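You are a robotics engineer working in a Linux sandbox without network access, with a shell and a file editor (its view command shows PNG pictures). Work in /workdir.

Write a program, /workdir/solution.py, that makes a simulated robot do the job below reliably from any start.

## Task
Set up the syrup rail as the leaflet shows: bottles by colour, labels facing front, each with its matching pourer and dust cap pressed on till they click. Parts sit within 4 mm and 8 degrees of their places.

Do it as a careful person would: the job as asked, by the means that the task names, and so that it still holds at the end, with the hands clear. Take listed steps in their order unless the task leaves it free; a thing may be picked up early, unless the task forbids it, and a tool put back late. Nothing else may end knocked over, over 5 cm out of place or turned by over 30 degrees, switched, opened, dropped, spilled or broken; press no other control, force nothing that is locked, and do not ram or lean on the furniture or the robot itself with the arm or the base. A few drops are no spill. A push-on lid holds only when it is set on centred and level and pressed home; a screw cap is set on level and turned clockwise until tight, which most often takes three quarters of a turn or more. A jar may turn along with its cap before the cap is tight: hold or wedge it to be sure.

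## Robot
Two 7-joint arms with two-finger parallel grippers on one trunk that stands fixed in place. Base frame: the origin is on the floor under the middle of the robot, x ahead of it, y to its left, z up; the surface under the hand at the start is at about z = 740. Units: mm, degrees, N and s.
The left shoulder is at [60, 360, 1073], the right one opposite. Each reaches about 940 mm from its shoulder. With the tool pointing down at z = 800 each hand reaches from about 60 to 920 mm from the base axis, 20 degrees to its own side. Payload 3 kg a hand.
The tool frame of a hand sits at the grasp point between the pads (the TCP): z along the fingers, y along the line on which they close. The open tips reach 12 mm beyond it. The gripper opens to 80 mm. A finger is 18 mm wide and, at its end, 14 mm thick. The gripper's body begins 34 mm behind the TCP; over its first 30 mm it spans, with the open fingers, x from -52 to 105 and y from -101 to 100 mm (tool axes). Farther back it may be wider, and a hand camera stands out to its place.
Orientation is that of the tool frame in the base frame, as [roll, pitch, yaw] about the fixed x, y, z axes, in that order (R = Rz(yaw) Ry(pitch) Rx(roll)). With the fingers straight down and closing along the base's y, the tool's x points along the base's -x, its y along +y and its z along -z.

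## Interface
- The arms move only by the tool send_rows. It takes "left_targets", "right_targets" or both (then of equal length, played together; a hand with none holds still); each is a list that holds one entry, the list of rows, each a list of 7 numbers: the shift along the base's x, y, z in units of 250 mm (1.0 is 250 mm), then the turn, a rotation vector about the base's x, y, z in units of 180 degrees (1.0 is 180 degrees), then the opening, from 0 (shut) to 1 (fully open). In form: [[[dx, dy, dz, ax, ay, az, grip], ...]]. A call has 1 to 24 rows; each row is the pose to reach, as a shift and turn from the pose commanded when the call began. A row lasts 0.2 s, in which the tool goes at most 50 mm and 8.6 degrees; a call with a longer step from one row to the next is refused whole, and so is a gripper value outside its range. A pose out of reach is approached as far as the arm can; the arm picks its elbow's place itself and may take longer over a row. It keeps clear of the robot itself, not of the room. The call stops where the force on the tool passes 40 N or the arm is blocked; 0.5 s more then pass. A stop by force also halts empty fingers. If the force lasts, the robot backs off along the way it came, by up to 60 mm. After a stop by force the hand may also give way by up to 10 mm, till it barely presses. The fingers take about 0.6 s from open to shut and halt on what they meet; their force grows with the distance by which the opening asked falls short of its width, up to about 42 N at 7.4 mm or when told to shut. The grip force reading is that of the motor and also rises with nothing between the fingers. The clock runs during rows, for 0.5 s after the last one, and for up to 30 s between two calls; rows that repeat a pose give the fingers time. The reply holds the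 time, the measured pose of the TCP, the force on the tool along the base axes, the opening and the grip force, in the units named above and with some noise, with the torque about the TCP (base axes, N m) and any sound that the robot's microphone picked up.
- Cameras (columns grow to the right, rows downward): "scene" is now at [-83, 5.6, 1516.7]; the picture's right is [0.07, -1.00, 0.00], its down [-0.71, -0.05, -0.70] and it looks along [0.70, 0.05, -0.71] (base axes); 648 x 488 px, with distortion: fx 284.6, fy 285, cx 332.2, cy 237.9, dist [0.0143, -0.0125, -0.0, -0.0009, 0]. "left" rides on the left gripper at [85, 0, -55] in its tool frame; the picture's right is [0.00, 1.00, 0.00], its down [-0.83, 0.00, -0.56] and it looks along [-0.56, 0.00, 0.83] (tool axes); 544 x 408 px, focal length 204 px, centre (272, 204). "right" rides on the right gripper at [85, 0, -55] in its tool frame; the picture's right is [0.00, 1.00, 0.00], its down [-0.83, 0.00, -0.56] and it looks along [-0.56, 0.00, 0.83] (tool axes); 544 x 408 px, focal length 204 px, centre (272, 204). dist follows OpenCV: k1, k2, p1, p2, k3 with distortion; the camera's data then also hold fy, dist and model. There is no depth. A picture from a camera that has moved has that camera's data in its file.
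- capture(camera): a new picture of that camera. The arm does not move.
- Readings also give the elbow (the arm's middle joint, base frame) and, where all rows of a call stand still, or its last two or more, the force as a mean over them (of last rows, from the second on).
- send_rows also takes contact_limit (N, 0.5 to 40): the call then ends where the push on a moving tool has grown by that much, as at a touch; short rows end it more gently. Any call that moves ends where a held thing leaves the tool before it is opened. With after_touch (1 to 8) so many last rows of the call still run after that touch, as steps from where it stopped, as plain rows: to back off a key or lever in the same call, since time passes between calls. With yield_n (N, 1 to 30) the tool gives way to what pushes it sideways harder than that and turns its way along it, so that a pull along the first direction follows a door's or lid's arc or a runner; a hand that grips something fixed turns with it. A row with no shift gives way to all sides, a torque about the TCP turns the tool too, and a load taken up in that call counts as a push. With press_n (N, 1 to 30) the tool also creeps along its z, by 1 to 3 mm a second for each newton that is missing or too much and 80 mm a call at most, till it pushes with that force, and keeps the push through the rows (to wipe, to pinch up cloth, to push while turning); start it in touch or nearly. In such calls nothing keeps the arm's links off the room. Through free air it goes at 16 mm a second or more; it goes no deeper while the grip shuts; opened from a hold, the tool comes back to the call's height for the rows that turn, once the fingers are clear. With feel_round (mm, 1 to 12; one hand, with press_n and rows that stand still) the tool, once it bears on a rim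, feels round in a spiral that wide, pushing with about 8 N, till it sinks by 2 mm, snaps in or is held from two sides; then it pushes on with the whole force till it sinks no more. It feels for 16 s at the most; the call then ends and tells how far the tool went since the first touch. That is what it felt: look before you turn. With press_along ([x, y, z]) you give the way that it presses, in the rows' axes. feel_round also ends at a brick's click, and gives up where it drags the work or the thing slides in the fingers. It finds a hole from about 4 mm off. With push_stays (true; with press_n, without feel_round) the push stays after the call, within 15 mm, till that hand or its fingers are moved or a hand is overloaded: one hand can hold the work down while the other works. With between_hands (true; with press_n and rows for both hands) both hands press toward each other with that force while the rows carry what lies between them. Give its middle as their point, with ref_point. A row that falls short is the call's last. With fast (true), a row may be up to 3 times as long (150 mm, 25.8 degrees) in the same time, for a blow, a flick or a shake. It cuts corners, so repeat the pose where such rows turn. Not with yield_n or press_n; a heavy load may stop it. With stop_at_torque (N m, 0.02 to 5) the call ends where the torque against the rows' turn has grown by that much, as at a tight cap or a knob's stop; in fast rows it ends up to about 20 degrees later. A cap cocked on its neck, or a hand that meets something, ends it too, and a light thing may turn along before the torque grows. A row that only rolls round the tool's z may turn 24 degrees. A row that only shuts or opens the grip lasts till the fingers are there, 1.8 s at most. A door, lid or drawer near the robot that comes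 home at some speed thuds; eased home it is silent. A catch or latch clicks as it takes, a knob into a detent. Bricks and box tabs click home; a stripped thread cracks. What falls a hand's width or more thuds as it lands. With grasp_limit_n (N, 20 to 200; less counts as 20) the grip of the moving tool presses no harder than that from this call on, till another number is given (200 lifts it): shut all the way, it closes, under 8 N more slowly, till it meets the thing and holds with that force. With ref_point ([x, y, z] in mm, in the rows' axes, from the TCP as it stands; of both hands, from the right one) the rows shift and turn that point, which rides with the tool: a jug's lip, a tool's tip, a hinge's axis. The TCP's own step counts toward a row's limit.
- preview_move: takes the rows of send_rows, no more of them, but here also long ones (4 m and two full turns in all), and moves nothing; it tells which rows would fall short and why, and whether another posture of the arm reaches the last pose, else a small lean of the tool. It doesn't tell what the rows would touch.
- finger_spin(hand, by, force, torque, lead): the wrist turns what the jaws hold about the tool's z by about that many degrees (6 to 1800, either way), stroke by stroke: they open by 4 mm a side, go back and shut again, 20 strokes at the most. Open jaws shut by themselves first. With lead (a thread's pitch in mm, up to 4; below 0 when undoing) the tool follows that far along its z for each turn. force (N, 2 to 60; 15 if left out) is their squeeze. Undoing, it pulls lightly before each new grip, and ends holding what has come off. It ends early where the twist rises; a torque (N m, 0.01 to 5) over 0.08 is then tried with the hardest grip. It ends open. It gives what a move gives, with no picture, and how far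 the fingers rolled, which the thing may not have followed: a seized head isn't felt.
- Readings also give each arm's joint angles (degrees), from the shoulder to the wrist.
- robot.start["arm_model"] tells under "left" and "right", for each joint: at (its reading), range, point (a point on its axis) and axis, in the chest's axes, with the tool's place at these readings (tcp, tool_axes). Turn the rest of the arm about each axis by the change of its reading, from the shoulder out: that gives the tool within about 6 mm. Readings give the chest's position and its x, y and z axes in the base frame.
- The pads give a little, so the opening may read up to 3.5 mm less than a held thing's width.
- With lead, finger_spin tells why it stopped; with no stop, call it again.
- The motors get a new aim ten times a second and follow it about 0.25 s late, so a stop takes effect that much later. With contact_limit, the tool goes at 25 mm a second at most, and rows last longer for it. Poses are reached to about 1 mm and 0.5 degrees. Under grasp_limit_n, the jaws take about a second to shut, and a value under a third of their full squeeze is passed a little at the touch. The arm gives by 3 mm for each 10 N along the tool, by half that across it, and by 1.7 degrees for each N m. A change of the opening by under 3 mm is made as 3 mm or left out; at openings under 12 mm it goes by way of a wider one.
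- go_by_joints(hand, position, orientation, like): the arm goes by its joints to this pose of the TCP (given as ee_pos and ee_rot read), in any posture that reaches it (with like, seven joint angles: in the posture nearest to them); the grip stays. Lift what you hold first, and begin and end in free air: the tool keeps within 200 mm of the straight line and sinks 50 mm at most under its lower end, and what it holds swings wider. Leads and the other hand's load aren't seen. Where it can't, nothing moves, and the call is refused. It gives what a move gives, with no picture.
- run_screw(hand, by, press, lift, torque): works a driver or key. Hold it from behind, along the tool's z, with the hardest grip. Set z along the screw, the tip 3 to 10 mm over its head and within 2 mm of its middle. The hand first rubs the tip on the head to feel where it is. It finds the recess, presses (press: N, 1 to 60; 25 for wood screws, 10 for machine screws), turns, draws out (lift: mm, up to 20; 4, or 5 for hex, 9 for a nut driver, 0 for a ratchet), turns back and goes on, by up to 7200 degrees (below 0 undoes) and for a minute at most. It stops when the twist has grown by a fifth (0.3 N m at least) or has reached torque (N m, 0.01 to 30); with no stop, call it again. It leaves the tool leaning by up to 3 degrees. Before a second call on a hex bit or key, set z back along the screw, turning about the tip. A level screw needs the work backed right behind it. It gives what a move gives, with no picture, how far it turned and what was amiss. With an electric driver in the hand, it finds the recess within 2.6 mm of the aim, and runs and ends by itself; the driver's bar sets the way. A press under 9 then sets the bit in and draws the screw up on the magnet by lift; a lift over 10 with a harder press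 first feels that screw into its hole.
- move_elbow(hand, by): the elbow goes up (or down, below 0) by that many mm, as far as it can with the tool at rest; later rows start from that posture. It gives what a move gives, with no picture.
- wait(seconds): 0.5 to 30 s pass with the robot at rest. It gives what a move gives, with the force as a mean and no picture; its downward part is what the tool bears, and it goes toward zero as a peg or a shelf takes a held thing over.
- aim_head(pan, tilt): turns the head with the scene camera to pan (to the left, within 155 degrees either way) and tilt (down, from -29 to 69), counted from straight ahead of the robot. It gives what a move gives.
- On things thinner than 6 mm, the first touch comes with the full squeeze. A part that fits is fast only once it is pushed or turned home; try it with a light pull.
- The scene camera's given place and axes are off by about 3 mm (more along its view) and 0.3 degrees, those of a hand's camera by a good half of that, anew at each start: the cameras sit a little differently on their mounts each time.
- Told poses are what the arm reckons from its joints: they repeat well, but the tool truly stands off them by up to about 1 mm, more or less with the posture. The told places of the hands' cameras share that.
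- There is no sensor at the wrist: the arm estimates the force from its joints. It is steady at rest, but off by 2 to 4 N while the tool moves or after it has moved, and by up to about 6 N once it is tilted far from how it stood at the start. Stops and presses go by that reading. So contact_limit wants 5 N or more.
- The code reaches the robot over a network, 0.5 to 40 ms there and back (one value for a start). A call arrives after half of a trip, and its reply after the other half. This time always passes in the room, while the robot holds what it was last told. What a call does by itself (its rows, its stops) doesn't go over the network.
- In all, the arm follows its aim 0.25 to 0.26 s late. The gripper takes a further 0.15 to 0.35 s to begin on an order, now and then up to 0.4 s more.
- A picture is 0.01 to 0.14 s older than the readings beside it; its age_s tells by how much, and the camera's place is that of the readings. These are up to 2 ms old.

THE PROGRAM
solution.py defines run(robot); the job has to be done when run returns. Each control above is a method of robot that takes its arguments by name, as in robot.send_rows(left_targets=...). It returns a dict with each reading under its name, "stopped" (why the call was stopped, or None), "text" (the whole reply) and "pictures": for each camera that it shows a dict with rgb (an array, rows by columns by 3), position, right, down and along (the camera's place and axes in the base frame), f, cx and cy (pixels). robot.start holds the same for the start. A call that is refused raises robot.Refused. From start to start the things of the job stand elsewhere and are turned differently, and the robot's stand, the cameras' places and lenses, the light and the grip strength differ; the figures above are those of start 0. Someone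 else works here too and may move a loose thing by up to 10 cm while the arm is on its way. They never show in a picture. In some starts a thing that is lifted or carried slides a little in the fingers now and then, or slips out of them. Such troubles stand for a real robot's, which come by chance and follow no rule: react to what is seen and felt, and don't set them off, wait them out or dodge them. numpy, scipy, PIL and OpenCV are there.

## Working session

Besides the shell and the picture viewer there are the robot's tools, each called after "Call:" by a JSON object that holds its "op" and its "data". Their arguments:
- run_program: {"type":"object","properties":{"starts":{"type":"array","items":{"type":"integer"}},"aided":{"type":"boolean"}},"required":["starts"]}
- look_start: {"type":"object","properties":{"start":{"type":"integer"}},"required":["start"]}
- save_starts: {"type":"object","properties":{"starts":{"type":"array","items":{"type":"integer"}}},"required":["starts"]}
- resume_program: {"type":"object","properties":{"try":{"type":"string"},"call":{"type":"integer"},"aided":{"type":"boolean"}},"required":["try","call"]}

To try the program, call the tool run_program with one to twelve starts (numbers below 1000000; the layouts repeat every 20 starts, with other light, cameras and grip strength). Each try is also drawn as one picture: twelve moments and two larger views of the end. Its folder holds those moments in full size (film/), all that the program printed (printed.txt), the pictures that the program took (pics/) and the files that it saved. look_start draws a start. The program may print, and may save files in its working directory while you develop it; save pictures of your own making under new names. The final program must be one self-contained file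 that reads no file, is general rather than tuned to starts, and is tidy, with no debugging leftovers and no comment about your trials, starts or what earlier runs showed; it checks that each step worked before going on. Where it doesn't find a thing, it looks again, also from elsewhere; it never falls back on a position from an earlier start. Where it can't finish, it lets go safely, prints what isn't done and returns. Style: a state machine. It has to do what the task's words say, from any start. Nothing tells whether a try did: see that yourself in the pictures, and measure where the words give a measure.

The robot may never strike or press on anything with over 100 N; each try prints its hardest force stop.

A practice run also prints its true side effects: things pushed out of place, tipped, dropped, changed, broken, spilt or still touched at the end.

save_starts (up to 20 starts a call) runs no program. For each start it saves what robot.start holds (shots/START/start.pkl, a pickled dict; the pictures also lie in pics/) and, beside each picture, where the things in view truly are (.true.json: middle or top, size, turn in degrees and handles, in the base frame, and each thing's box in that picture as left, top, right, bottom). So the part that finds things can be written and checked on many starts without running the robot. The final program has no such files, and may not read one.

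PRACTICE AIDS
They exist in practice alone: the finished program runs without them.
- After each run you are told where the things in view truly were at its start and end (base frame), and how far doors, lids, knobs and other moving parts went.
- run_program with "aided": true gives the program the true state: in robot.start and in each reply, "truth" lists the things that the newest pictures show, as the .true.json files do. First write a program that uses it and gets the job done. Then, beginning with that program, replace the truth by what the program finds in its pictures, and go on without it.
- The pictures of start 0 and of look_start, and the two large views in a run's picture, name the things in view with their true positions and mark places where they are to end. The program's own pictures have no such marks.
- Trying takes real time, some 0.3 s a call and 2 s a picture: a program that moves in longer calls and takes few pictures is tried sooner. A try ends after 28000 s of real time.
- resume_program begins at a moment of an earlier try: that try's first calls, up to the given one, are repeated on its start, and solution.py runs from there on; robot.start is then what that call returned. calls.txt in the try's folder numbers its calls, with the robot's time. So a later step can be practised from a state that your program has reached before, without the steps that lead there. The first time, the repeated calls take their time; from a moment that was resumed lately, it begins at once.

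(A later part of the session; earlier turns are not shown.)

View /workdir/v/a.png

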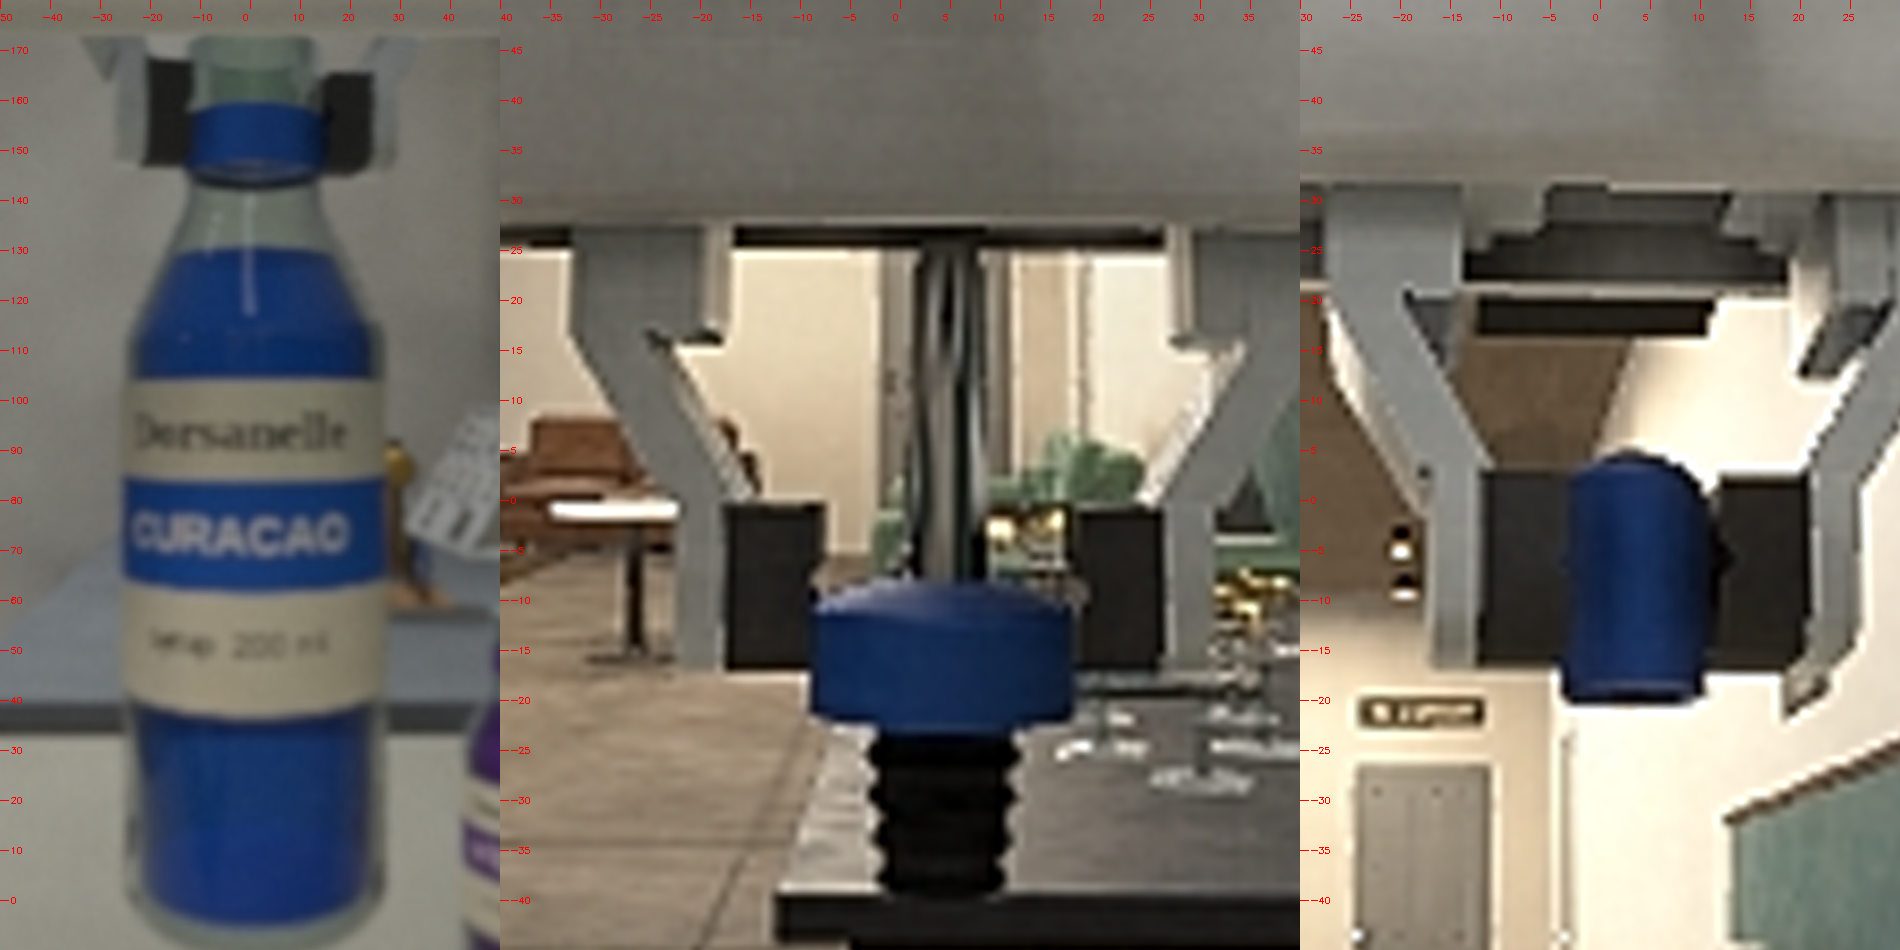

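View /workdir/v/b.png

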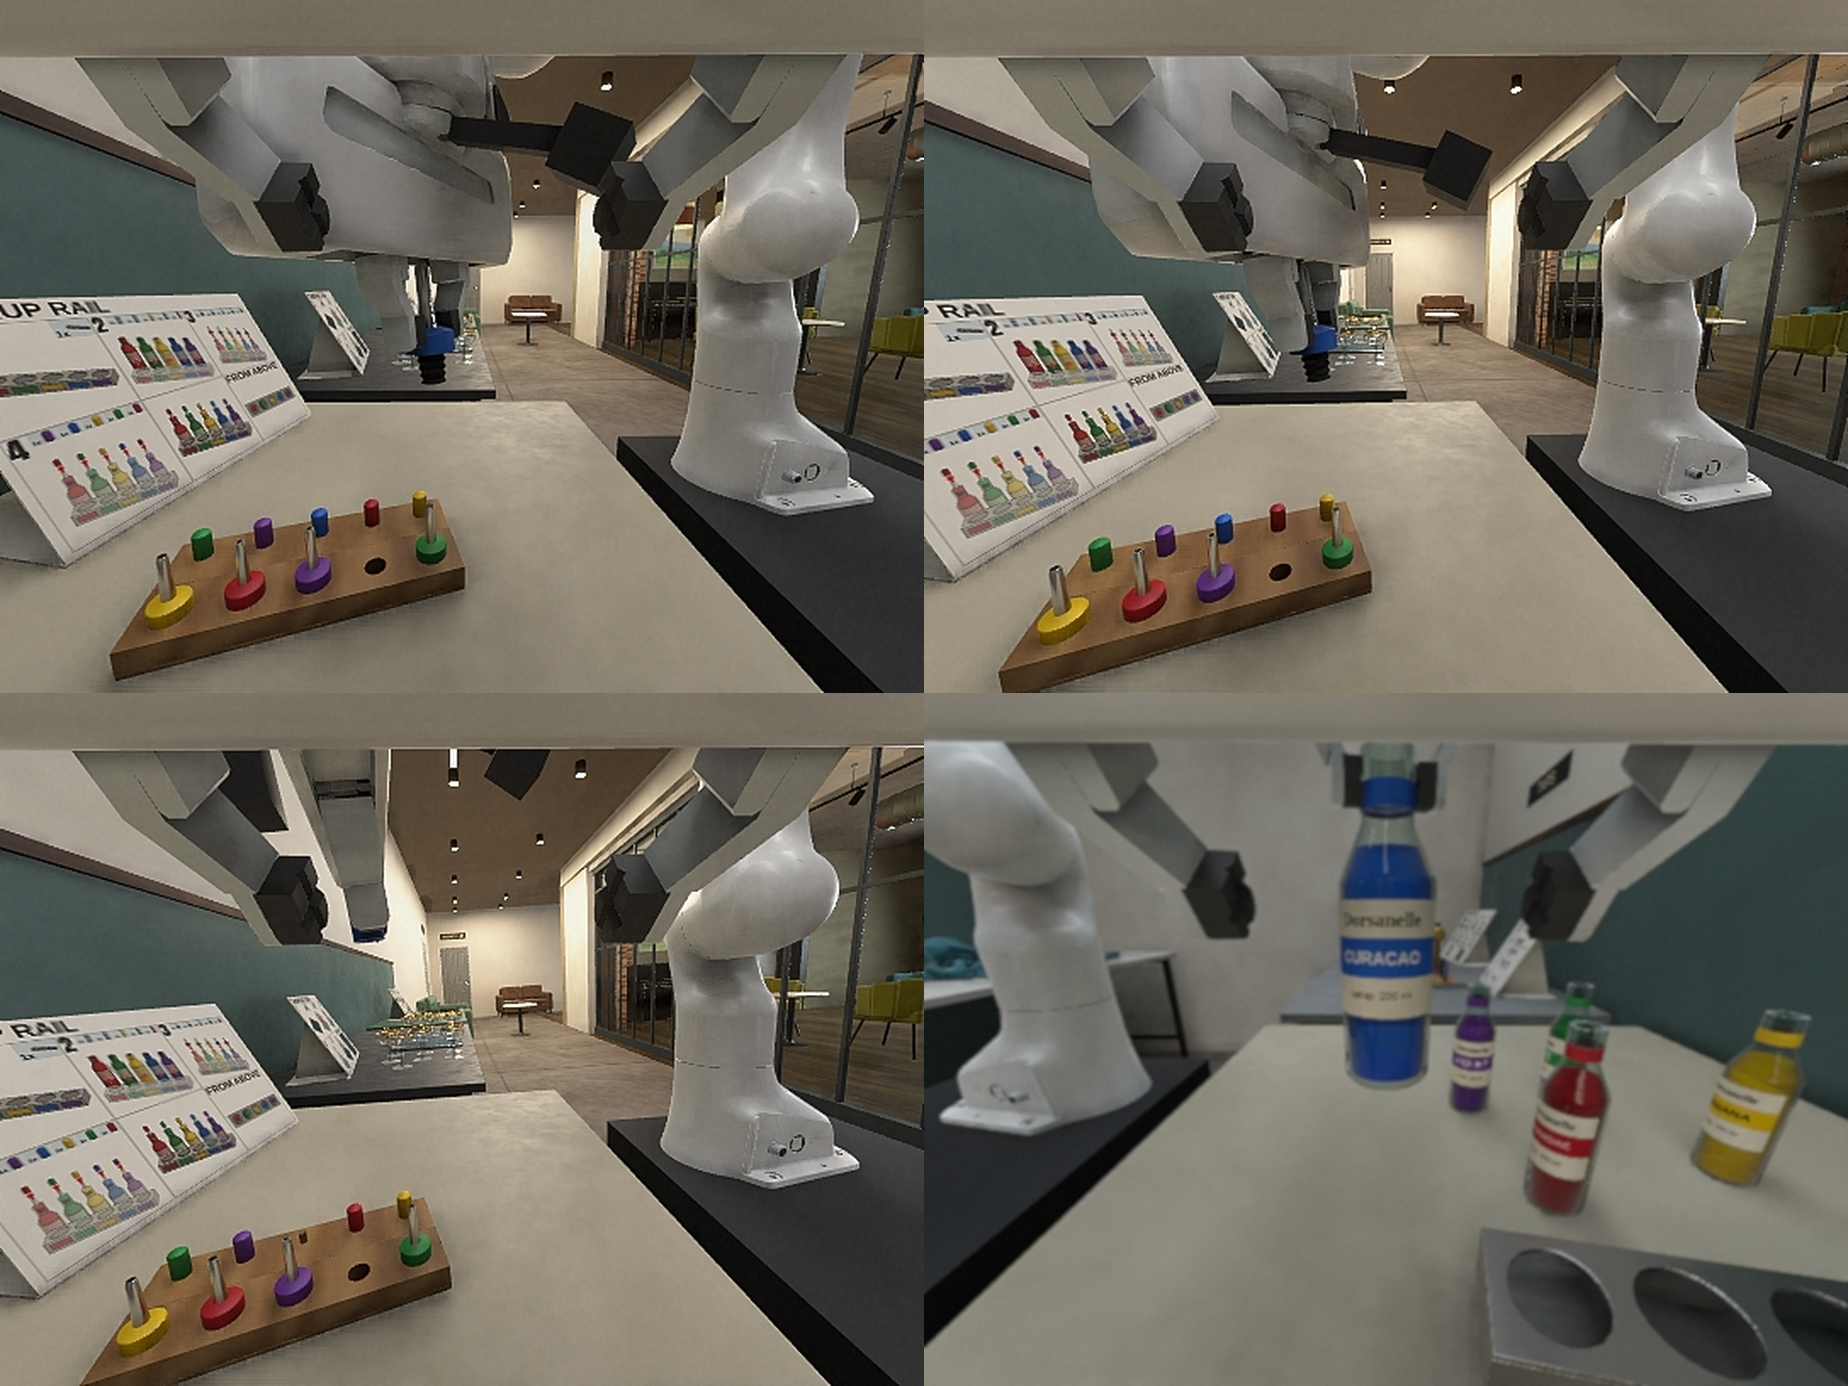

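```bash
cd /workdir; cat > dev/base.py <<'EOF'
import math, time, pickle
import numpy as np
import cv2
from scipy.spatial.transform import Rotation as Rot
np.set_printoptions(precision=1, suppress=True, linewidth=200)
DOWN = np.diag([-1.0, 1.0, -1.0])
def rz(d): return Rot.from_euler('z', d, degrees=True).as_matrix()
def ry(d): return Rot.from_euler('y', d, degrees=True).as_matrix()
def rx(d): return Rot.from_euler('x', d, degrees=True).as_matrix()
def ori(az, tilt=0): return rz(az) @ ry(-tilt) @ DOWN   # tilt>0: fingers point the way the camera looks (camera low)

class Arm:
    def __init__(s, robot, name):
        s.robot, s.name = robot, name
        s.read(robot.start); s.grip = 1.0; s.az=0; s.tilt=0
    def read(s, r):
        s.last = r
        s.p = np.array(r[s.name+'_ee_pos'], float)
        s.R = Rot.from_euler('xyz', r[s.name+'_ee_rot'], degrees=True).as_matrix()
        s.gap = r[s.name+'_finger_gap']; s.F = np.array(r[s.name+'_ft_force'])
        s.q = np.array(r[s.name+'_joint angles'])
    def move(s, p=None, az=None, tilt=None, grip=None, step=40, astep=7.5, hold=0, **kw):
        still = p is None and az is None and tilt is None
        p0,R0=s.p.copy(),s.R.copy()
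        p = p0 if p is None else np.array(p, float)
        az = s.az if az is None else az; tilt = s.tilt if tilt is None else tilt
        if grip is not None: s.grip = grip
        n = max(1, int(math.ceil(max(np.linalg.norm(p-p0)/step, np.hypot(az-s.az,tilt-s.tilt)/astep))))
        fr = [(i+1)/n for i in range(n)] + [1.0]*hold
        poses=[(p0+(p-p0)*f, R0 if still else ori(s.az+(az-s.az)*f, s.tilt+(tilt-s.tilt)*f)) for f in fr]
        s.az,s.tilt=az,tilt
        while poses:
            part, poses = poses[:20], poses[20:]
            rows = [[*((a-p0)/250), *(Rot.from_matrix(B@R0.T).as_rotvec(degrees=True)/180), s.grip] for a,B in part]
            rows = [[float(v) for v in r] for r in rows]
            r = s.robot.send_rows(**{s.name+'_targets': [rows]}, **kw)
            p0,R0=part[-1]
            s.read(r)
            if r['stopped']: break
        return r
    def look(s):
        r = s.robot.capture(camera=s.name); s.truth={t['name']:t for t in r.get('truth',[])}
        return r['pictures'][s.name]
CAM = np.array([85.0,0,-55])
def brief(a,tag=''):
    r=a.last
    extra=[l[:150] for l in r['text'].split('\n') if not any(l.startswith(k) for k in ('left_','right_','chest','head','time_s','left joints','right joints','stops so far'))]
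    e=Rot.from_matrix(a.R@ori(a.az,a.tilt).T).as_rotvec(degrees=True)
    print(tag,a.name[0],'p',a.p,'e',e,'q',np.round(a.q).astype(int),'F',a.F,'gap',a.gap,'t',r['time_s'],extra)
EOF
cat > dev/e3.py <<'EOF'
def run(robot):
    L, Rr = Arm(robot,'left'), Arm(robot,'right')
    L.move([400,450,1080]); brief(L)
    r=robot.preview_move(right_targets=[[[0.5,0,0,0,0,0,1],[2,0,0,0,0,0,1],[0,0,0,0,0,-0.8,1]]]); print(r)
    r=robot.preview_move(right_targets=[[[0.5,0,0,0,0,0,1]]]); print(r)
    Rr.move([660,-480,900],az=-10,grip=0.3)
    for az,tilts in ((-10,(0,20,30,45,60)),(170,(-30,-45,-55,-62,-70))):
        Rr.move([660,-480,900],az=az,tilt=0); brief(Rr)
        for t in tilts:
            Rr.move([700,-480,880],tilt=t); Rr.move([700,-480,830 if t>0 else 790],hold=2); brief(Rr,'pre %d'%t)
            Rr.move([700,-480,735],step=4,contact_limit=7); brief(Rr,'touch %d'%t)
            Rr.move([700,-480,880])
    Rr.move([600,-400,1000],tilt=0); Rr.move(az=0); brief(Rr)
    # reach
    for az,t in ((30,0),(30,30),(210,-30),(210,-45)):
        Rr.move([600,-100,1000],az=az,tilt=t)
        Rr.move([900,125,1000],step=25); brief(Rr,'reach %d'%t); print(np.hypot(Rr.p[0]-60,Rr.p[1]+360))
        Rr.move([600,-100,1000]); brief(Rr,'back')
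        Rr.move([600,-100,1000]); brief(Rr,'back')
EOF
cat dev/base.py dev/e3.py > solution.py
```

```text
(no output)
```

Call:
{"op": "run_program", "data": {"starts": [0], "aided": true}}

```text
start 0: the program crashed; ended at 36 s after 24 calls; force stops 1, the hardest at 40 N; side effects: none; picture: runs/005_start0/film.png
truly, at the start (base frame, mm): syrup rail middle [718.0, 33.0, 762.0], turned 170.0 degrees; small grenadine bottle middle [637.0, 174.0, 824.0], turned -67.0 degrees; small mint bottle middle [718.0, 339.0, 824.0], turned -114.0 degrees; small banana bottle middle [830.0, 210.0, 824.0], turned -88.0 degrees; small curacao bottle middle [494.0, 249.0, 824.0], turned -111.0 degrees; small violet bottle middle [594.0, 336.0, 824.0], turned -19.0 degrees; red pourer middle [627.0, -134.0, 780.0], turned -73.0 degrees; red dust cap middle [546.0, -224.0, 777.0], turned -73.0 degrees; green pourer middle [478.0, -180.0, 780.0], turned -73.0 degrees; green dust cap middle [695.0, -178.0, 777.0], turned -73.0 degrees; yellow pourer middle [677.0, -119.0, 780.0], turned -73.0 degrees; yellow dust cap middle [496.0, -240.0, 777.0], turned -73.0 degrees; blue pourer middle [528.0, -165.0, 780.0], turned -73.0 degrees; blue dust cap middle [596.0, -209.0, 777.0], turned -73.0 degrees; purple pourer middle [577.0, -150.0, 780.0], turned -73.0 degrees; purple dust cap middle [645.0, -194.0, 777.0], turned -73.0 degrees
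truly, at the end (base frame, mm): syrup rail middle [718.0, 33.0, 762.0], turned 170.0 degrees; small grenadine bottle middle [637.0, 174.0, 824.0], turned -67.0 degrees; small mint bottle middle [718.0, 339.0, 824.0], turned -114.0 degrees; small banana bottle middle [830.0, 210.0, 824.0], turned -88.0 degrees; small curacao bottle middle [494.0, 249.0, 824.0], turned -111.0 degrees; small violet bottle middle [594.0, 336.0, 824.0], turned -19.0 degrees; red pourer middle [627.0, -134.0, 780.0], turned -73.0 degrees; red dust cap middle [546.0, -224.0, 777.0], turned -73.0 degrees; green pourer middle [478.0, -180.0, 780.0], turned -73.0 degrees; green dust cap middle [695.0, -178.0, 777.0], turned -73.0 degrees; yellow pourer middle [677.0, -119.0, 780.0], turned -73.0 degrees; yellow dust cap middle [496.0, -240.0, 777.0], turned -73.0 degrees; blue pourer middle [528.0, -165.0, 780.0], turned -73.0 degrees; blue dust cap middle [596.0, -209.0, 777.0], turned -73.0 degrees; purple pourer middle [577.0, -150.0, 780.0], turned -73.0 degrees; purple dust cap middle [645.0, -194.0, 777.0], turned -73.0 degrees
-0.2  0. ] q [ -6  23  -5 114   3  43  -3] F [-2.4  1.3  0.2] gap 24.1 t 4.8 []
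pre 0 r p [ 700.2 -480.3  788.6] e [-0.  -0.2  0. ] q [ -7  41  -4 103   4  36  -3] F [-2.5  1.4  1.2] gap 24.1 t 7.2 []
touch 0 r p [ 700.6 -480.2  752.5] e [-0.  -0.1  0. ] q [ -7  46  -3 101   4  33  -3] F [-2.   1.9  0.6] gap 24.1 t 9.9 ['stopped in row 11 (right hand): the force on the tool passed its limit at 40 N (the readings are from after the stop); the commanded pose is now the m']
pre 20 r p [ 699.6 -480.   829.7] e [-0.1  0.   0.1] q [ -8  33  -2 118   6   9  -5] F [-1.9  1.  -0.9] gap 24.1 t 13.8 []
touch 20 r p [ 700.1 -479.9  755. ] e [-0.1  0.1  0.1] q [ -9  44  -1 114   6   2  -6] F [-2.4 -0.1  0.3] gap 24.1 t 18.7 ["stopped in row 20 (right hand): the force on the tool changed by as much as was asked; the commanded pose now lies on the row's line, as far along as "]
pre 30 r p [ 700.9 -480.2  829.6] e [ 0.   0.1 -0.3] q [-10  34   1 122   7  -7  -7] F [-2.4  1.   1. ] gap 24.1 t 22.2 []
touch 30 r p [ 699.6 -480.1  755.3] e [0.  0.1 0.2] q [-12  46   3 118   6 -13  -7] F [-2.6  2.1  2.6] gap 24.1 t 26.9 ["stopped in row 20 (right hand): the force on the tool changed by as much as was asked; the commanded pose now lies on the row's line, as far along as "]
pre 45 r p [ 700.  -481.   829.6] e [-0.   0.2 -0.4] q [-15  40   6 126   5 -30  -7] F [-2.1  2.   0.2] gap 24.1 t 30.5 []
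touch 45 r p [ 701.  -481.2  790.8] e [0.  0.2 0.1] q [-10  46  -1 122  -2 -33   2] F [-2.2  1.1  0.5] gap 24.1 t 34.1 ['right hand out of reach, approached as far as the arm can: row 3 (row 3: joint 6 at its end (1 is at the shoulder); short by 6.0 mm and 0.0 degrees)']
Traceback (most recent call last):
  File "solution.py", line 59, in run
    Rr.move([700,-480,880],tilt=t); Rr.move([700,-480,830 if t>0 else 790],hold=2); brief(Rr,'pre %d'%t)
                                    ~~~~~~~^^^^^^^^^^^^^^^^^^^^^^^^^^^^^^^^^^^^^^^
  File "solution.py", line 36, in move
    r = s.robot.send_rows(**{s.name+'_targets': [rows]}, **kw)
Refused: row 1 steps farther than a row can; nothing moved
```

```bash
cd /workdir; cat $(ls -d runs/* | tail -1)/printed.txt | cut -c1-900
```

```text
 l p [ 399.9  450.3 1079.7] e [-0.3 -0.1 -0.1] q [  0 -37 -14 151  -9  65  -7] F [-0.5 -0.8 -0.1] gap 79.9 t 2.1 []
{'stopped': None, 'text': 'right hand would fall short: row 2, 3 (row 2: the arm is stretched; short by 184.0 mm and 0.0 degrees; another posture of the arm reaches the last pose)', 'right hand would fall short': 'row 2, 3 (row 2: the arm is stretched; short by 184.0 mm and 0.0 degrees; another posture of the arm reaches the last pose)', 'truth': [{'name': 'syrup rail', 'centre': [718.0, 33.0, 762.0], 'size': [360.0, 76.0, 44.0], 'yaw': 170.0, 'tilt': 0, 'foot_top_z': [740.0, 784.0]}, {'name': 'small grenadine bottle', 'centre': [637.0, 174.0, 824.0], 'size': [52.0, 52.0, 168.0], 'yaw': -67.0, 'tilt': 0, 'foot_top_z': [740.0, 908.0]}, {'name': 'small mint bottle', 'centre': [718.0, 339.0, 824.0], 'size': [52.0, 52.0, 168.0], 'yaw': -114.0, 'tilt': 0, 'foot_top_z': [740.0, 908.0]}, {'name': 'small banana bottle', 'centre': [830.0, 210.0, 824.0], 'size': [52.0, 52.0, 168.0], 'yaw': -88.0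, 
{'stopped': None, 'text': 'every row is in reach', 'every row is in reach': '', 'truth': [{'name': 'syrup rail', 'centre': [718.0, 33.0, 762.0], 'size': [360.0, 76.0, 44.0], 'yaw': 170.0, 'tilt': 0, 'foot_top_z': [740.0, 784.0]}, {'name': 'small grenadine bottle', 'centre': [637.0, 174.0, 824.0], 'size': [52.0, 52.0, 168.0], 'yaw': -67.0, 'tilt': 0, 'foot_top_z': [740.0, 908.0]}, {'name': 'small mint bottle', 'centre': [718.0, 339.0, 824.0], 'size': [52.0, 52.0, 168.0], 'yaw': -114.0, 'tilt': 0, 'foot_top_z': [740.0, 908.0]}, {'name': 'small banana bottle', 'centre': [830.0, 210.0, 824.0], 'size': [52.0, 52.0, 168.0], 'yaw': -88.0, 'tilt': 0, 'foot_top_z': [740.0, 908.0]}, {'name': 'small curacao bottle', 'centre': [494.0, 249.0, 824.0], 'size': [52.0, 52.0, 168.0], 'yaw': -111.0, 'tilt': 0, 'foot_top_z': [740.0, 908.0]}, {'name': 'small violet bottle', 'centre': [594.0, 336.0, 824.0], '
 r p [ 659.9 -480.4  899.1] e [-0.  -0.2  0. ] q [ -6  23  -5 114   3  43  -3] F [-2.4  1.3  0.2] gap 24.1 t 4.8 []
pre 0 r p [ 700.2 -480.3  788.6] e [-0.  -0.2  0. ] q [ -7  41  -4 103   4  36  -3] F [-2.5  1.4  1.2] gap 24.1 t 7.2 []
touch 0 r p [ 700.6 -480.2  752.5] e [-0.  -0.1  0. ] q [ -7  46  -3 101   4  33  -3] F [-2.   1.9  0.6] gap 24.1 t 9.9 ['stopped in row 11 (right hand): the force on the tool passed its limit at 40 N (the readings are from after the stop); the commanded pose is now the m']
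pre 20 r p [ 699.6 -480.   829.7] e [-0.1  0.   0.1] q [ -8  33  -2 118   6   9  -5] F [-1.9  1.  -0.9] gap 24.1 t 13.8 []
touch 20 r p [ 700.1 -479.9  755. ] e [-0.1  0.1  0.1] q [ -9  44  -1 114   6   2  -6] F [-2.4 -0.1  0.3] gap 24.1 t 18.7 ["stopped in row 20 (right hand): the force on the tool changed by as much as was asked; the commanded pose now lies on the row's line, as far along as "]
pre 30 r p [ 700.9 -480.2  829.6] e [ 0.   0.1 -0.3] q [-10  34   1 122   7  -7  -7] F [-2.4  1.   1. ] gap 24.1 t 22.2 []
touch 30 r p [ 699.6 -480.1  755.3] e [0.  0.1 0.2] q [-12  46   3 118   6 -13  -7] F [-2.6  2.1  2.6] gap 24.1 t 26.9 ["stopped in row 20 (right hand): the force on the tool changed by as much as was asked; the commanded pose now lies on the row's line, as far along as "]
pre 45 r p [ 700.  -481.   829.6] e [-0.   0.2 -0.4] q [-15  40   6 126   5 -30  -7] F [-2.1  2.   0.2] gap 24.1 t 30.5 []
touch 45 r p [ 701.  -481.2  790.8] e [0.  0.2 0.1] q [-10  46  -1 122  -2 -33   2] F [-2.2  1.1  0.5] gap 24.1 t 34.1 ['right hand out of reach, approached as far as the arm can: row 3 (row 3: joint 6 at its end (1 is at the shoulder); short by 6.0 mm and 0.0 degrees)']
Traceback (most recent call last):
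  File "solution.py", line 59, in run
    Rr.move([700,-480,880],tilt=t); Rr.move([700,-480,830 if t>0 else 790],hold=2); brief(Rr,'pre %d'%t)
                                    ~~~~~~~^^^^^^^^^^^^^^^^^^^^^^^^^^^^^^^^^^^^^^^
  File "solution.py", line 36, in move
    r = s.robot.send_rows(**{s.name+'_targets': [rows]}, **kw)
Refused: row 1 steps farther than a row can; nothing moved
```

```bash
cd /workdir; cat > dev/e3.py <<'EOF'
def run(robot):
    L, Rr = Arm(robot,'left'), Arm(robot,'right')
    L.move([400,450,1080]); brief(L)
    Rr.move([560,-480,900],az=-10,grip=0.3)
    for az,tilts in ((90,(25,33,45)),(90,(-30,-45,-55,-62,-70,-78))):
        Rr.move([560,-480,900],az=az,tilt=0); brief(Rr)
        for t in tilts:
            Rr.move([560,-480,880],tilt=t); Rr.move([560,-480,800 if t>0 else 790],hold=2); brief(Rr,'pre %d'%t)
            Rr.move([560,-480,735],step=2,contact_limit=6); brief(Rr,'touch %d'%t)
            Rr.move([560,-480,880])
    Rr.move([600,-400,1000],tilt=0); Rr.move(az=0); brief(Rr)
    # reach
    for az,t in ((30,0),(30,30),(210,-30),(210,-45)):
        Rr.move([680,0,1000],az=az,tilt=0)
        Rr.move([680,0,1000],tilt=t);brief(Rr,'before')
        Rr.move([900,125,1000],step=25); brief(Rr,'reach %d'%t); print(np.hypot(Rr.p[0]-60,Rr.p[1]+360))
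        Rr.move([680,0,1000]); brief(Rr,'back')
        Rr.move([680,0,1000]); brief(Rr,'back')
        Rr.move(tilt=0)
EOF
cat dev/base.py dev/e3.py > solution.py
```

```text
(no output)
```

Call:
{"op": "run_program", "data": {"starts": [0]}}

```text
start 0: the program ran to its end; ended at 131 s after 69 calls; force stops 0; side effects: none; picture: runs/006_start0/film.png
truly, at the start (base frame, mm): syrup rail middle [718.0, 33.0, 762.0], turned 170.0 degrees; small grenadine bottle middle [637.0, 174.0, 824.0], turned -67.0 degrees; small mint bottle middle [718.0, 339.0, 824.0], turned -114.0 degrees; small banana bottle middle [830.0, 210.0, 824.0], turned -88.0 degrees; small curacao bottle middle [494.0, 249.0, 824.0], turned -111.0 degrees; small violet bottle middle [594.0, 336.0, 824.0], turned -19.0 degrees; red pourer middle [627.0, -134.0, 780.0], turned -73.0 degrees; red dust cap middle [546.0, -224.0, 777.0], turned -73.0 degrees; green pourer middle [478.0, -180.0, 780.0], turned -73.0 degrees; green dust cap middle [695.0, -178.0, 777.0], turned -73.0 degrees; yellow pourer middle [677.0, -119.0, 780.0], turned -73.0 degrees; yellow dust cap middle [496.0, -240.0, 777.0], turned -73.0 degrees; blue pourer middle [528.0, -165.0, 780.0], turned -73.0 degrees; blue dust cap middle [596.0, -209.0, 777.0], turned -73.0 degrees; purple pourer middle [577.0, -150.0, 780.0], turned -73.0 degrees; purple dust cap middle [645.0, -194.0, 777.0], turned -73.0 degrees
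truly, at the end (base frame, mm): syrup rail middle [718.0, 33.0, 762.0], turned 170.0 degrees; small grenadine bottle middle [637.0, 174.0, 824.0], turned -67.0 degrees; small mint bottle middle [718.0, 339.0, 824.0], turned -114.0 degrees; small banana bottle middle [830.0, 210.0, 824.0], turned -88.0 degrees; small curacao bottle middle [494.0, 249.0, 824.0], turned -111.0 degrees; small violet bottle middle [594.0, 336.0, 824.0], turned -19.0 degrees; red pourer middle [627.0, -134.0, 780.0], turned -73.0 degrees; red dust cap middle [546.0, -224.0, 777.0], turned -73.0 degrees; green pourer middle [478.0, -180.0, 780.0], turned -73.0 degrees; green dust cap middle [695.0, -178.0, 777.0], turned -73.0 degrees; yellow pourer middle [677.0, -119.0, 780.0], turned -73.0 degrees; yellow dust cap middle [496.0, -240.0, 777.0], turned -73.0 degrees; blue pourer middle [528.0, -165.0, 780.0], turned -73.0 degrees; blue dust cap middle [596.0, -209.0, 777.0], turned -73.0 degrees; purple pourer middle [577.0, -150.0, 780.0], turned -73.0 degrees; purple dust cap middle [645.0, -194.0, 777.0], turned -73.0 degrees
0.] q [22 34 10 80 -6 66  4] F [-0.7 -0.1 -0.7] gap 24.1 t 90.6 []
reach 0 r p [747.5  38.7 999.9] e [-0.1 -0.1  0. ] q [28 64  8 27 -7 88  2] F [-1.2  1.3  1.1] gap 24.1 t 92.0 ['right hand out of reach, approached as far as the arm can: row 4 (row 4: the arm is stretched; short by 14.0 mm and 0.0 degrees)']
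794.7439461864432
back r p [ 679.4    1.  1000. ] e [0.  0.  0.1] q [23 34  9 80 -6 66  3] F [-1.7  1.7 -1. ] gap 24.1 t 94.2 []
back r p [679.5  -0.9 999.7] e [0.  0.  0.1] q [23 34  9 80 -6 66  3] F [-2.   1.8 -1.1] gap 24.1 t 95.7 []
before r p [ 680.2   -0.  1000.6] e [ 0.1 -0.  -0.4] q [ 24  23   6 110  -7  18   5] F [-3.1  3.1  0.8] gap 24.1 t 98.4 []
reach 30 r p [835.5  88.7 999.4] e [0.  0.3 0.2] q [28 70  6 27 -6 53  1] F [-2.7 -0.4  0.3] gap 24.1 t 100.8 ['right hand out of reach, approached as far as the arm can: row 8 (row 8: the arm is stretched; short by 5.0 mm and 0.0 degrees)']
895.9530902898879
back r p [679.5  -0.2 999.7] e [ 0.1 -0.3 -0. ] q [ 23  23   7 110  -7  17   5] F [-1.3  0.2  0.9] gap 24.1 t 102.8 []
back r p [ 680.4   -0.4 1000.4] e [0.1 0.  0.1] q [ 23  23   7 110  -7  18   5] F [-2.3  1.1  0.5] gap 24.1 t 103.5 []
before r p [ 679.5    0.1 1000.2] e [ 0.  -0.2 -0.2] q [  -2   27   34  108  -35   21 -156] F [-1.6  1.6  0.1] gap 24.1 t 112.1 []
reach -30 r p [ 836.2   87.8 1000.6] e [ 0.1 -0.2  0.1] q [  22   73   30   26  -31   55 -174] F [-1.3 -0.7  0.8] gap 24.1 t 115.1 ['right hand out of reach, approached as far as the arm can: row 8 (row 8: the arm is stretched; short by 5.0 mm and 0.0 degrees)']
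896.1089665883273
back r p [680.4   0.7 998.8] e [-0.  -0.  -0.2] q [  -3   28   34  108  -35   22 -156] F [-2.6  2.5 -0.7] gap 24.1 t 117.0 []
back r p [ 680.1   -0.1 1001.3] e [-0.1  0.2  0.2] q [  -3   28   35  108  -34   22 -157] F [-3.1  1.6 -0.1] gap 24.1 t 117.7 []
before r p [680.    0.  998.9] e [-0.2  0.1 -0.3] q [  13   25   12  111  -58   -1 -130] F [-3.1 -0.5  1.1] gap 24.1 t 122.2 []
reach -45 r p [ 862.   103.3 1000. ] e [0.3 0.3 0.2] q [  20   75   32   30  -38   34 -170] F [-2.1  0.1  1.8] gap 24.1 t 124.7 ['right hand out of reach, approached as far as the arm can: row 10 (row 10: the arm is stretched; short by 20.0 mm and 0.0 degrees)']
926.2024022858071
back r p [680.6   1.5 999.6] e [-0.  -0.5 -0.2] q [   5   27   20  109  -70    2 -121] F [-1.9  0.   2.3] gap 24.1 t 127.5 []
back r p [ 679.8   -0.7 1000.2] e [-0.1 -0.  -0.2] q [   4   27   22  109  -68    2 -123] F [-3.7  1.1  0.5] gap 24.1 t 128.9 []
```

```bash
cd /workdir; cat $(ls -d runs/* | tail -1)/printed.txt | cut -c1-300 | head -22
```

```text
 l p [ 399.8  449.4 1079.7] e [-0.3 -0.1 -0.1] q [  1 -37 -14 151  -9  65  -7] F [-0.7 -1.1  0. ] gap 79.9 t 2.1 []
 r p [ 559.9 -479.9  899.9] e [ 0.  -0.   0.3] q [ -16   10    3  134   -1   36 -103] F [-0.5  1.3 -0.8] gap 24.1 t 7.4 []
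pre 25 r p [ 560.  -480.6  799.4] e [-0.  -0.2 -0.3] q [ -28   27    9  126   32   40 -136] F [-1.1  0.7  0.6] gap 24.1 t 10.2 []
touch 25 r p [ 560.7 -480.4  755.1] e [-0.  -0.2 -0.3] q [ -28   34   10  124   33   36 -138] F [-1.7  2.3  1.7] gap 24.1 t 16.4 ["stopped in row 6 (right hand): the force on the tool changed by as much as was asked; the commanded pose now lies on the row's line, as far along as t"]
pre 33 r p [ 559.4 -479.9  799.5] e [-0.2 -0.1 -0.2] q [ -31   29   10  124   36   47 -141] F [-2.6  1.2  1.5] gap 24.1 t 20.2 []
touch 33 r p [ 560.5 -479.8  755.2] e [0.3 0.  0.3] q [ -31   36   11  121   37   44 -143] F [-1.2  1.4  2.4] gap 24.1 t 26.2 ["stopped in row 5 (right hand): the force on the tool changed by as much as was asked; the commanded pose now lies on the row's line, as far along as t"]
pre 45 r p [ 559.6 -480.7  799.9] e [ 0.3  0.1 -0.1] q [ -36   34   11  118   41   59 -146] F [-1.6  1.6  0.8] gap 24.1 t 30.0 []
touch 45 r p [ 560.2 -480.2  772.4] e [-0.3  0.1  0.4] q [ -36   37   11  117   40   56 -147] F [-1.9  1.2  4.1] gap 24.1 t 33.7 ["stopped in row 16 (right hand): the force on the tool changed by as much as was asked; the commanded pose now lies on the row's line, as far along as "]
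 r p [ 560.1 -479.7  900.4] e [ 0.2 -0.1 -0. ] q [ -19   10    5  134   -1   36 -103] F [-1.   0.4 -0.5] gap 24.1 t 36.5 []
pre -30 r p [ 559.2 -479.6  789.5] e [0.1 0.1 0.2] q [ -2  26  -7 130 -58  32 -46] F [-1.6  0.6  0.3] gap 24.1 t 39.3 []
touch -30 r p [ 560.  -479.5  755.3] e [-0.4  0.1  0.1] q [ -1  32  -8 128 -61  30 -42] F [-0.5  1.  -0.7] gap 24.1 t 43.9 ["stopped in row 20 (right hand): the force on the tool changed by as much as was asked; the commanded pose now lies on the row's line, as far along as "]
pre -45 r p [ 560.  -480.1  790. ] e [-0.1  0.1  0.3] q [  3  29  -7 128 -69  46 -33] F [-1.9  0.2  0.8] gap 24.1 t 47.7 []
touch -45 r p [ 560.2 -480.1  755.2] e [ 0.   0.1 -0.2] q [  3  35  -7 125 -70  44 -30] F [-2.2  2.1 -0.2] gap 24.1 t 52.2 ["stopped in row 20 (right hand): the force on the tool changed by as much as was asked; the commanded pose now lies on the row's line, as far along as "]
pre -55 r p [ 559.8 -479.2  788.9] e [-0.1 -0.   0.1] q [  7  32  -6 126 -72  55 -27] F [-1.2  1.5  0.5] gap 24.1 t 56.0 []
touch -55 r p [ 559.8 -479.5  756.8] e [0.1 0.  0.1] q [  7  37  -7 123 -73  54 -25] F [-2.6  0.8  2.1] gap 24.1 t 60.0 ["stopped in row 18 (right hand): the force on the tool changed by as much as was asked; the commanded pose now lies on the row's line, as far along as "]
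pre -62 r p [ 559.8 -480.5  789.9] e [-0.3 -0.2 -0.1] q [ 10  35  -7 124 -74  62 -24] F [-2.2  1.8  0.4] gap 24.1 t 63.8 []
touch -62 r p [ 560.  -479.7  764.6] e [0.3 0.3 0.4] q [  9  39  -7 122 -74  61 -23] F [-2.   0.1  0. ] gap 24.1 t 67.4 ["stopped in row 16 (right hand): the force on the tool changed by as much as was asked; the commanded pose now lies on the row's line, as far along as "]
pre -70 r p [ 559.9 -480.5  790.2] e [-0.1 -0.3 -0. ] q [ 12  38  -7 122 -75  70 -22] F [-2.9  1.8 -0.1] gap 24.1 t 70.9 []
touch -70 r p [ 560.4 -480.8  773.7] e [-0.  -0.2 -0.1] q [ 12  41  -7 120 -75  69 -20] F [-1.8  1.4  0. ] gap 24.1 t 73.5 ["stopped in row 10 (right hand): the force on the tool changed by as much as was asked; the commanded pose now lies on the row's line, as far along as "]
pre -78 r p [ 560.5 -479.9  790.1] e [0.2 0.2 0.2] q [ 15  42  -8 119 -75  77 -20] F [-2.1  1.2 -0.3] gap 24.1 t 77.0 []
touch -78 r p [ 560.3 -479.8  781.4] e [0.3 0.2 0.3] q [ 15  44  -8 118 -75  76 -19] F [-3.2  1.2  0.4] gap 24.1 t 78.8 ["stopped in row 6 (right hand): the force on the tool changed by as much as was asked; the commanded pose now lies on the row's line, as far along as t"]
 r p [ 600.2 -400.4  999.4] e [ 0.1 -0.2 -0.4] q [  0   4  -5 125   1  51  -4] F [-1.5  2.1 -1. ] gap 24.1 t 85.5 []
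```

```bash
cd /workdir; cat > dev/e4.py <<'EOF'
def run(robot):
    L, Rr = Arm(robot,'left'), Arm(robot,'right')
    th={t['name']:t for t in robot.start['truth']}
    Rr.move([450,-200,1060],grip=0.4)
    L.move([450,200,1080],az=-90); L.move([450,90,1080],tilt=45); brief(L)
    for az in (0,45,90,135,180):
        Rr.move(az=az); L.look(); brief(Rr)
    Rr.move([450,-200,1060],az=90,tilt=60); L.look(); brief(Rr)
    Rr.move([500,-300,1050],az=0,tilt=0); L.move([450,250,1080],az=0,tilt=0)
    rail=th['syrup rail']; a=np.radians(rail['yaw']); U=np.array([np.cos(a),np.sin(a),0])
    pock=np.array(rail['centre'])+70*U   # blue
    b=th['small curacao bottle']; bp=np.array(b['centre'])
    L.move([bp[0],bp[1],930]); L.move([bp[0],bp[1],897],step=10)
    L.move(grip=0,hold=4); brief(L,'grip')
    L.move([bp[0],bp[1],1080],step=25); L.move([pock[0],pock[1],1080],az=-79,step=25); L.move([pock[0],pock[1],960],step=25)
    for dx,dy in ((2,0),(3,0),(4,0),(0,4),(6,0),(0,0)):
        L.move([pock[0]+dx,pock[1]+dy,950]);L.move([pock[0]+dx,pock[1]+dy,950]);  brief(L,'over')
        L.move([pock[0]+dx,pock[1]+dy,895],step=3,contact_limit=6); brief(L,'down %d %d'%(dx,dy)); L.look(); print(L.truth['small curacao bottle'],L.truth['syrup rail']['centre'])
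        if dx or dy: L.move([L.p[0],L.p[1],950],step=10)
    L.move(grip=0.7,hold=4); L.move([pock[0],pock[1],1000]); L.look(); print(L.truth['small curacao bottle'])
    pock=np.array(L.truth['small curacao bottle']['centre'])
    L.move([450,300,1050],az=0,grip=1)
    q=np.array(th['blue pourer']['centre'])
    Rr.move([q[0],q[1],830],az=17,grip=0.55); Rr.move([q[0],q[1],782],step=6); Rr.move([q[0],q[1],782])
    Rr.move(grip=0,hold=4); Rr.move([q[0],q[1],1000],step=20); Rr.move([pock[0],pock[1],1000],az=30); Rr.move([pock[0],pock[1],960])
    for dx,dy in ((2,0),(3,0),(4,0),(0,4),(0,5),(6,0),(0,0)):
        Rr.move([pock[0]+dx,pock[1]+dy,956]);Rr.move([pock[0]+dx,pock[1]+dy,956]);  brief(Rr,'over')
        Rr.move([pock[0]+dx,pock[1]+dy,925],step=2,contact_limit=5); brief(Rr,'down %d %d'%(dx,dy)); Rr.look(); print(Rr.truth['blue pourer'],Rr.truth['small curacao bottle']['centre'])
        if dx or dy: Rr.move([Rr.p[0],Rr.p[1],956],step=10)
    r=Rr.move(Rr.p+[0,0,-12],step=1,contact_limit=22); brief(Rr,'push'); print(r['text'])
    Rr.move(grip=0.6,hold=4); brief(Rr,'open')
    Rr.move([pock[0],pock[1],1000]); brief(Rr); Rr.look(); print(Rr.truth['blue pourer'])
    pock=np.array(Rr.truth['blue pourer']['centre'])
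    q=np.array(th['blue dust cap']['centre'])
    Rr.move([q[0],q[1],1000],az=17,grip=0.4); Rr.move([q[0],q[1],830]); Rr.move([q[0],q[1],782],step=6); Rr.move([q[0],q[1],782])
    Rr.move(grip=0,hold=4); Rr.move([q[0],q[1],1020],step=20); Rr.move([pock[0],pock[1],1020],az=30); 
    for dx,dy in ((2,0),(3,0),(4,0),(0,4),(0,5),(6,0),(0,0)):
        Rr.move([pock[0]+dx,pock[1]+dy,988]);Rr.move([pock[0]+dx,pock[1]+dy,988]);  brief(Rr,'over')
        Rr.move([pock[0]+dx,pock[1]+dy,958],step=2,contact_limit=5); brief(Rr,'down %d %d'%(dx,dy)); Rr.look(); print(Rr.truth['blue dust cap'],Rr.truth['blue pourer']['centre'])
        if dx or dy: Rr.move([Rr.p[0],Rr.p[1],988],step=10)
    r=Rr.move(hold=8,press_n=20); print(r['text'])
    Rr.move(grip=0.6,hold=4); brief(Rr,'open')
    Rr.move([pock[0],pock[1],1030]); brief(Rr); Rr.look()
EOF
cat dev/base.py dev/e4.py > solution.py
```

```text
(no output)
```

Call:
{"op": "run_program", "data": {"starts": [0], "aided": true}}

```text
start 0: the program ran to its end; ended at 174 s after 146 calls; force stops 0; side effects: none; picture: runs/007_start0/film.png
truly, at the start (base frame, mm): syrup rail middle [718.0, 33.0, 762.0], turned 170.0 degrees; small grenadine bottle middle [637.0, 174.0, 824.0], turned -67.0 degrees; small mint bottle middle [718.0, 339.0, 824.0], turned -114.0 degrees; small banana bottle middle [830.0, 210.0, 824.0], turned -88.0 degrees; small curacao bottle middle [494.0, 249.0, 824.0], turned -111.0 degrees; small violet bottle middle [594.0, 336.0, 824.0], turned -19.0 degrees; red pourer middle [627.0, -134.0, 780.0], turned -73.0 degrees; red dust cap middle [546.0, -224.0, 777.0], turned -73.0 degrees; green pourer middle [478.0, -180.0, 780.0], turned -73.0 degrees; green dust cap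 middle [695.0, -178.0, 777.0], turned -73.0 degrees; yellow pourer middle [677.0, -119.0, 780.0], turned -73.0 degrees; yellow dust cap middle [496.0, -240.0, 777.0], turned -73.0 degrees; blue pourer middle [528.0, -165.0, 780.0], turned -73.0 degrees; blue dust cap middle [596.0, -209.0, 777.0], turned -73.0 degrees; purple pourer middle [577.0, -150.0, 780.0], turned -73.0 degrees; purple dust cap middle [645.0, -194.0, 777.0], turned -73.0 degrees
truly, at the end (base frame, mm): syrup rail middle [718.0, 33.0, 762.0], turned 170.0 degrees; small grenadine bottle middle [637.0, 174.0, 824.0], turned -67.0 degrees; small mint bottle middle [718.0, 339.0, 824.0], turned -114.0 degrees; small banana bottle middle [830.0, 210.0, 824.0], turned -88.0 degrees; small curacao bottle middle [649.0, 46.0, 830.0], turned 169.0 degrees; small violet bottle middle [594.0, 336.0, 824.0], turned -19.0 degrees; red pourer middle [627.0, -135.0, 780.0], turned -73.0 degrees; red dust cap middle [546.0, -224.0, 777.0], turned -73.0 degrees; green pourer middle [478.0, -181.0, 780.0], turned -73.0 degrees; green dust cap middle [695.0, -178.0, 777.0], turned -73.0 degrees; yellow pourer middle [677.0, -119.0, 780.0], turned -73.0 degrees; yellow dust cap middle [496.0, -240.0, 777.0], turned -73.0 degrees; blue pourer middle [649.0, 46.0, 930.0], turned -60.0 degrees; blue dust cap middle [649.0, 46.0, 960.0], turned -60.0 degrees; purple pourer middle [577.0, -150.0, 780.0], turned -73.0 degrees; purple dust cap middle [645.0, -194.0, 777.0], turned -73.0 degrees
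n the tool changed by as much as was asked; the commanded pose now lies on the row's line, as far along as t"]
{'name': 'blue dust cap', 'centre': [649.0, 51.0, 977.0], 'size': [16.0, 16.0, 26.0], 'yaw': -60.0, 'tilt': 0, 'foot_top_z': [964.0, 990.0]} [649.0, 46.0, 930.0]
over r p [654.3  46.6 988.3] e [-0.1  0.  -0.1] q [ 12  39  30  79 -20  67  15] F [-1.2  1.  -0.4] gap 15.2 t 161.2 []
down 6 0 r p [654.6  46.3 981.8] e [0.3 0.1 0.4] q [ 12  39  30  80 -20  66  14] F [-0.4  1.3  1.7] gap 15.2 t 162.9 ["stopped in row 6 (right hand): the force on the tool changed by as much as was asked; the commanded pose now lies on the row's line, as far along as t"]
{'name': 'blue dust cap', 'centre': [655.0, 46.0, 977.0], 'size': [16.0, 16.0, 26.0], 'yaw': -60.0, 'tilt': 0, 'foot_top_z': [964.0, 990.0]} [649.0, 46.0, 930.0]
over r p [648.7  45.8 988.6] e [ 0.4  0.1 -0.1] q [ 12  38  30  81 -20  66  15] F [-0.7  1.7 -0.8] gap 15.2 t 165.1 []
down 0 0 r p [648.7  46.  965.7] e [-0.1  0.  -0.1] q [ 12  39  30  82 -20  64  16] F [-0.9  2.   1.3] gap 15.2 t 168.4 ["stopped in row 14 (right hand): the force on the tool changed by as much as was asked; the commanded pose now lies on the row's line, as far along as "]
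{'name': 'blue dust cap', 'centre': [649.0, 46.0, 961.0], 'size': [16.0, 16.0, 26.0], 'yaw': -60.0, 'tilt': 0, 'foot_top_z': [948.0, 974.0]} [649.0, 46.0, 930.0]
time_s: 170.7
left_ee_pos: [449.9, 299.6, 1050.6]
left_ee_rot: [-179.9, -0.1, -179.9]
left_ft_force: [-0.9, -1.0, 0.5]
left_mean force: [-0.88, -1.0, 0.55]
left_ft_torque: [-0.12, -0.12, 0.08]
left_finger_gap: 79.9
left_finger_force: 0.1
left_joint angles: [-6.5, -26.2, 14.6, 147.7, 7.7, 58.1, 2.6]
left_elbow: [-5.0, 332.1, 1392.1]
right_ee_pos: [649.3, 46.4, 964.2]
right_ee_rot: [-179.9, 0.3, -150.1]
right_ft_force: [-2.4, 0.2, 19.8]
right_mean force: [-2.02, 0.22, 17.34]
right_ft_torque: [-0.34, 0.02, 0.06]
right_finger_gap: 15.2
right_finger_force: 42.0
right_joint angles: [12.4, 39.2, 29.4, 82.6, -20.5, 63.3, 15.6]
right_elbow: [301.1, -264.8, 1273.1]
right joints allow a turn about the tool's z of: [110.0, -240.0]
chest position: [-0.5, -0.1, 1073.1]
chest axes: [[1.0, 0.0, 0.0004], [0.0, 1.0, 0.0001], [-0.0004, -0.0001, 1.0]]
head pan, tilt: [4.0, 45.3]
heard: snap
open r p [649.2  46.2 964.3] e [ 0.1 -0.3 -0.1] q [ 12  39  29  83 -20  63  16] F [-1.5  0.8  0.9] gap 48.1 t 173.1 []
 r p [ 648.6   45.9 1018.8] e [0.  0.1 0.4] q [ 12  36  30  79 -18  70  14] F [-1.6  0.3 -0.9] gap 48.1 t 174.0 []
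```

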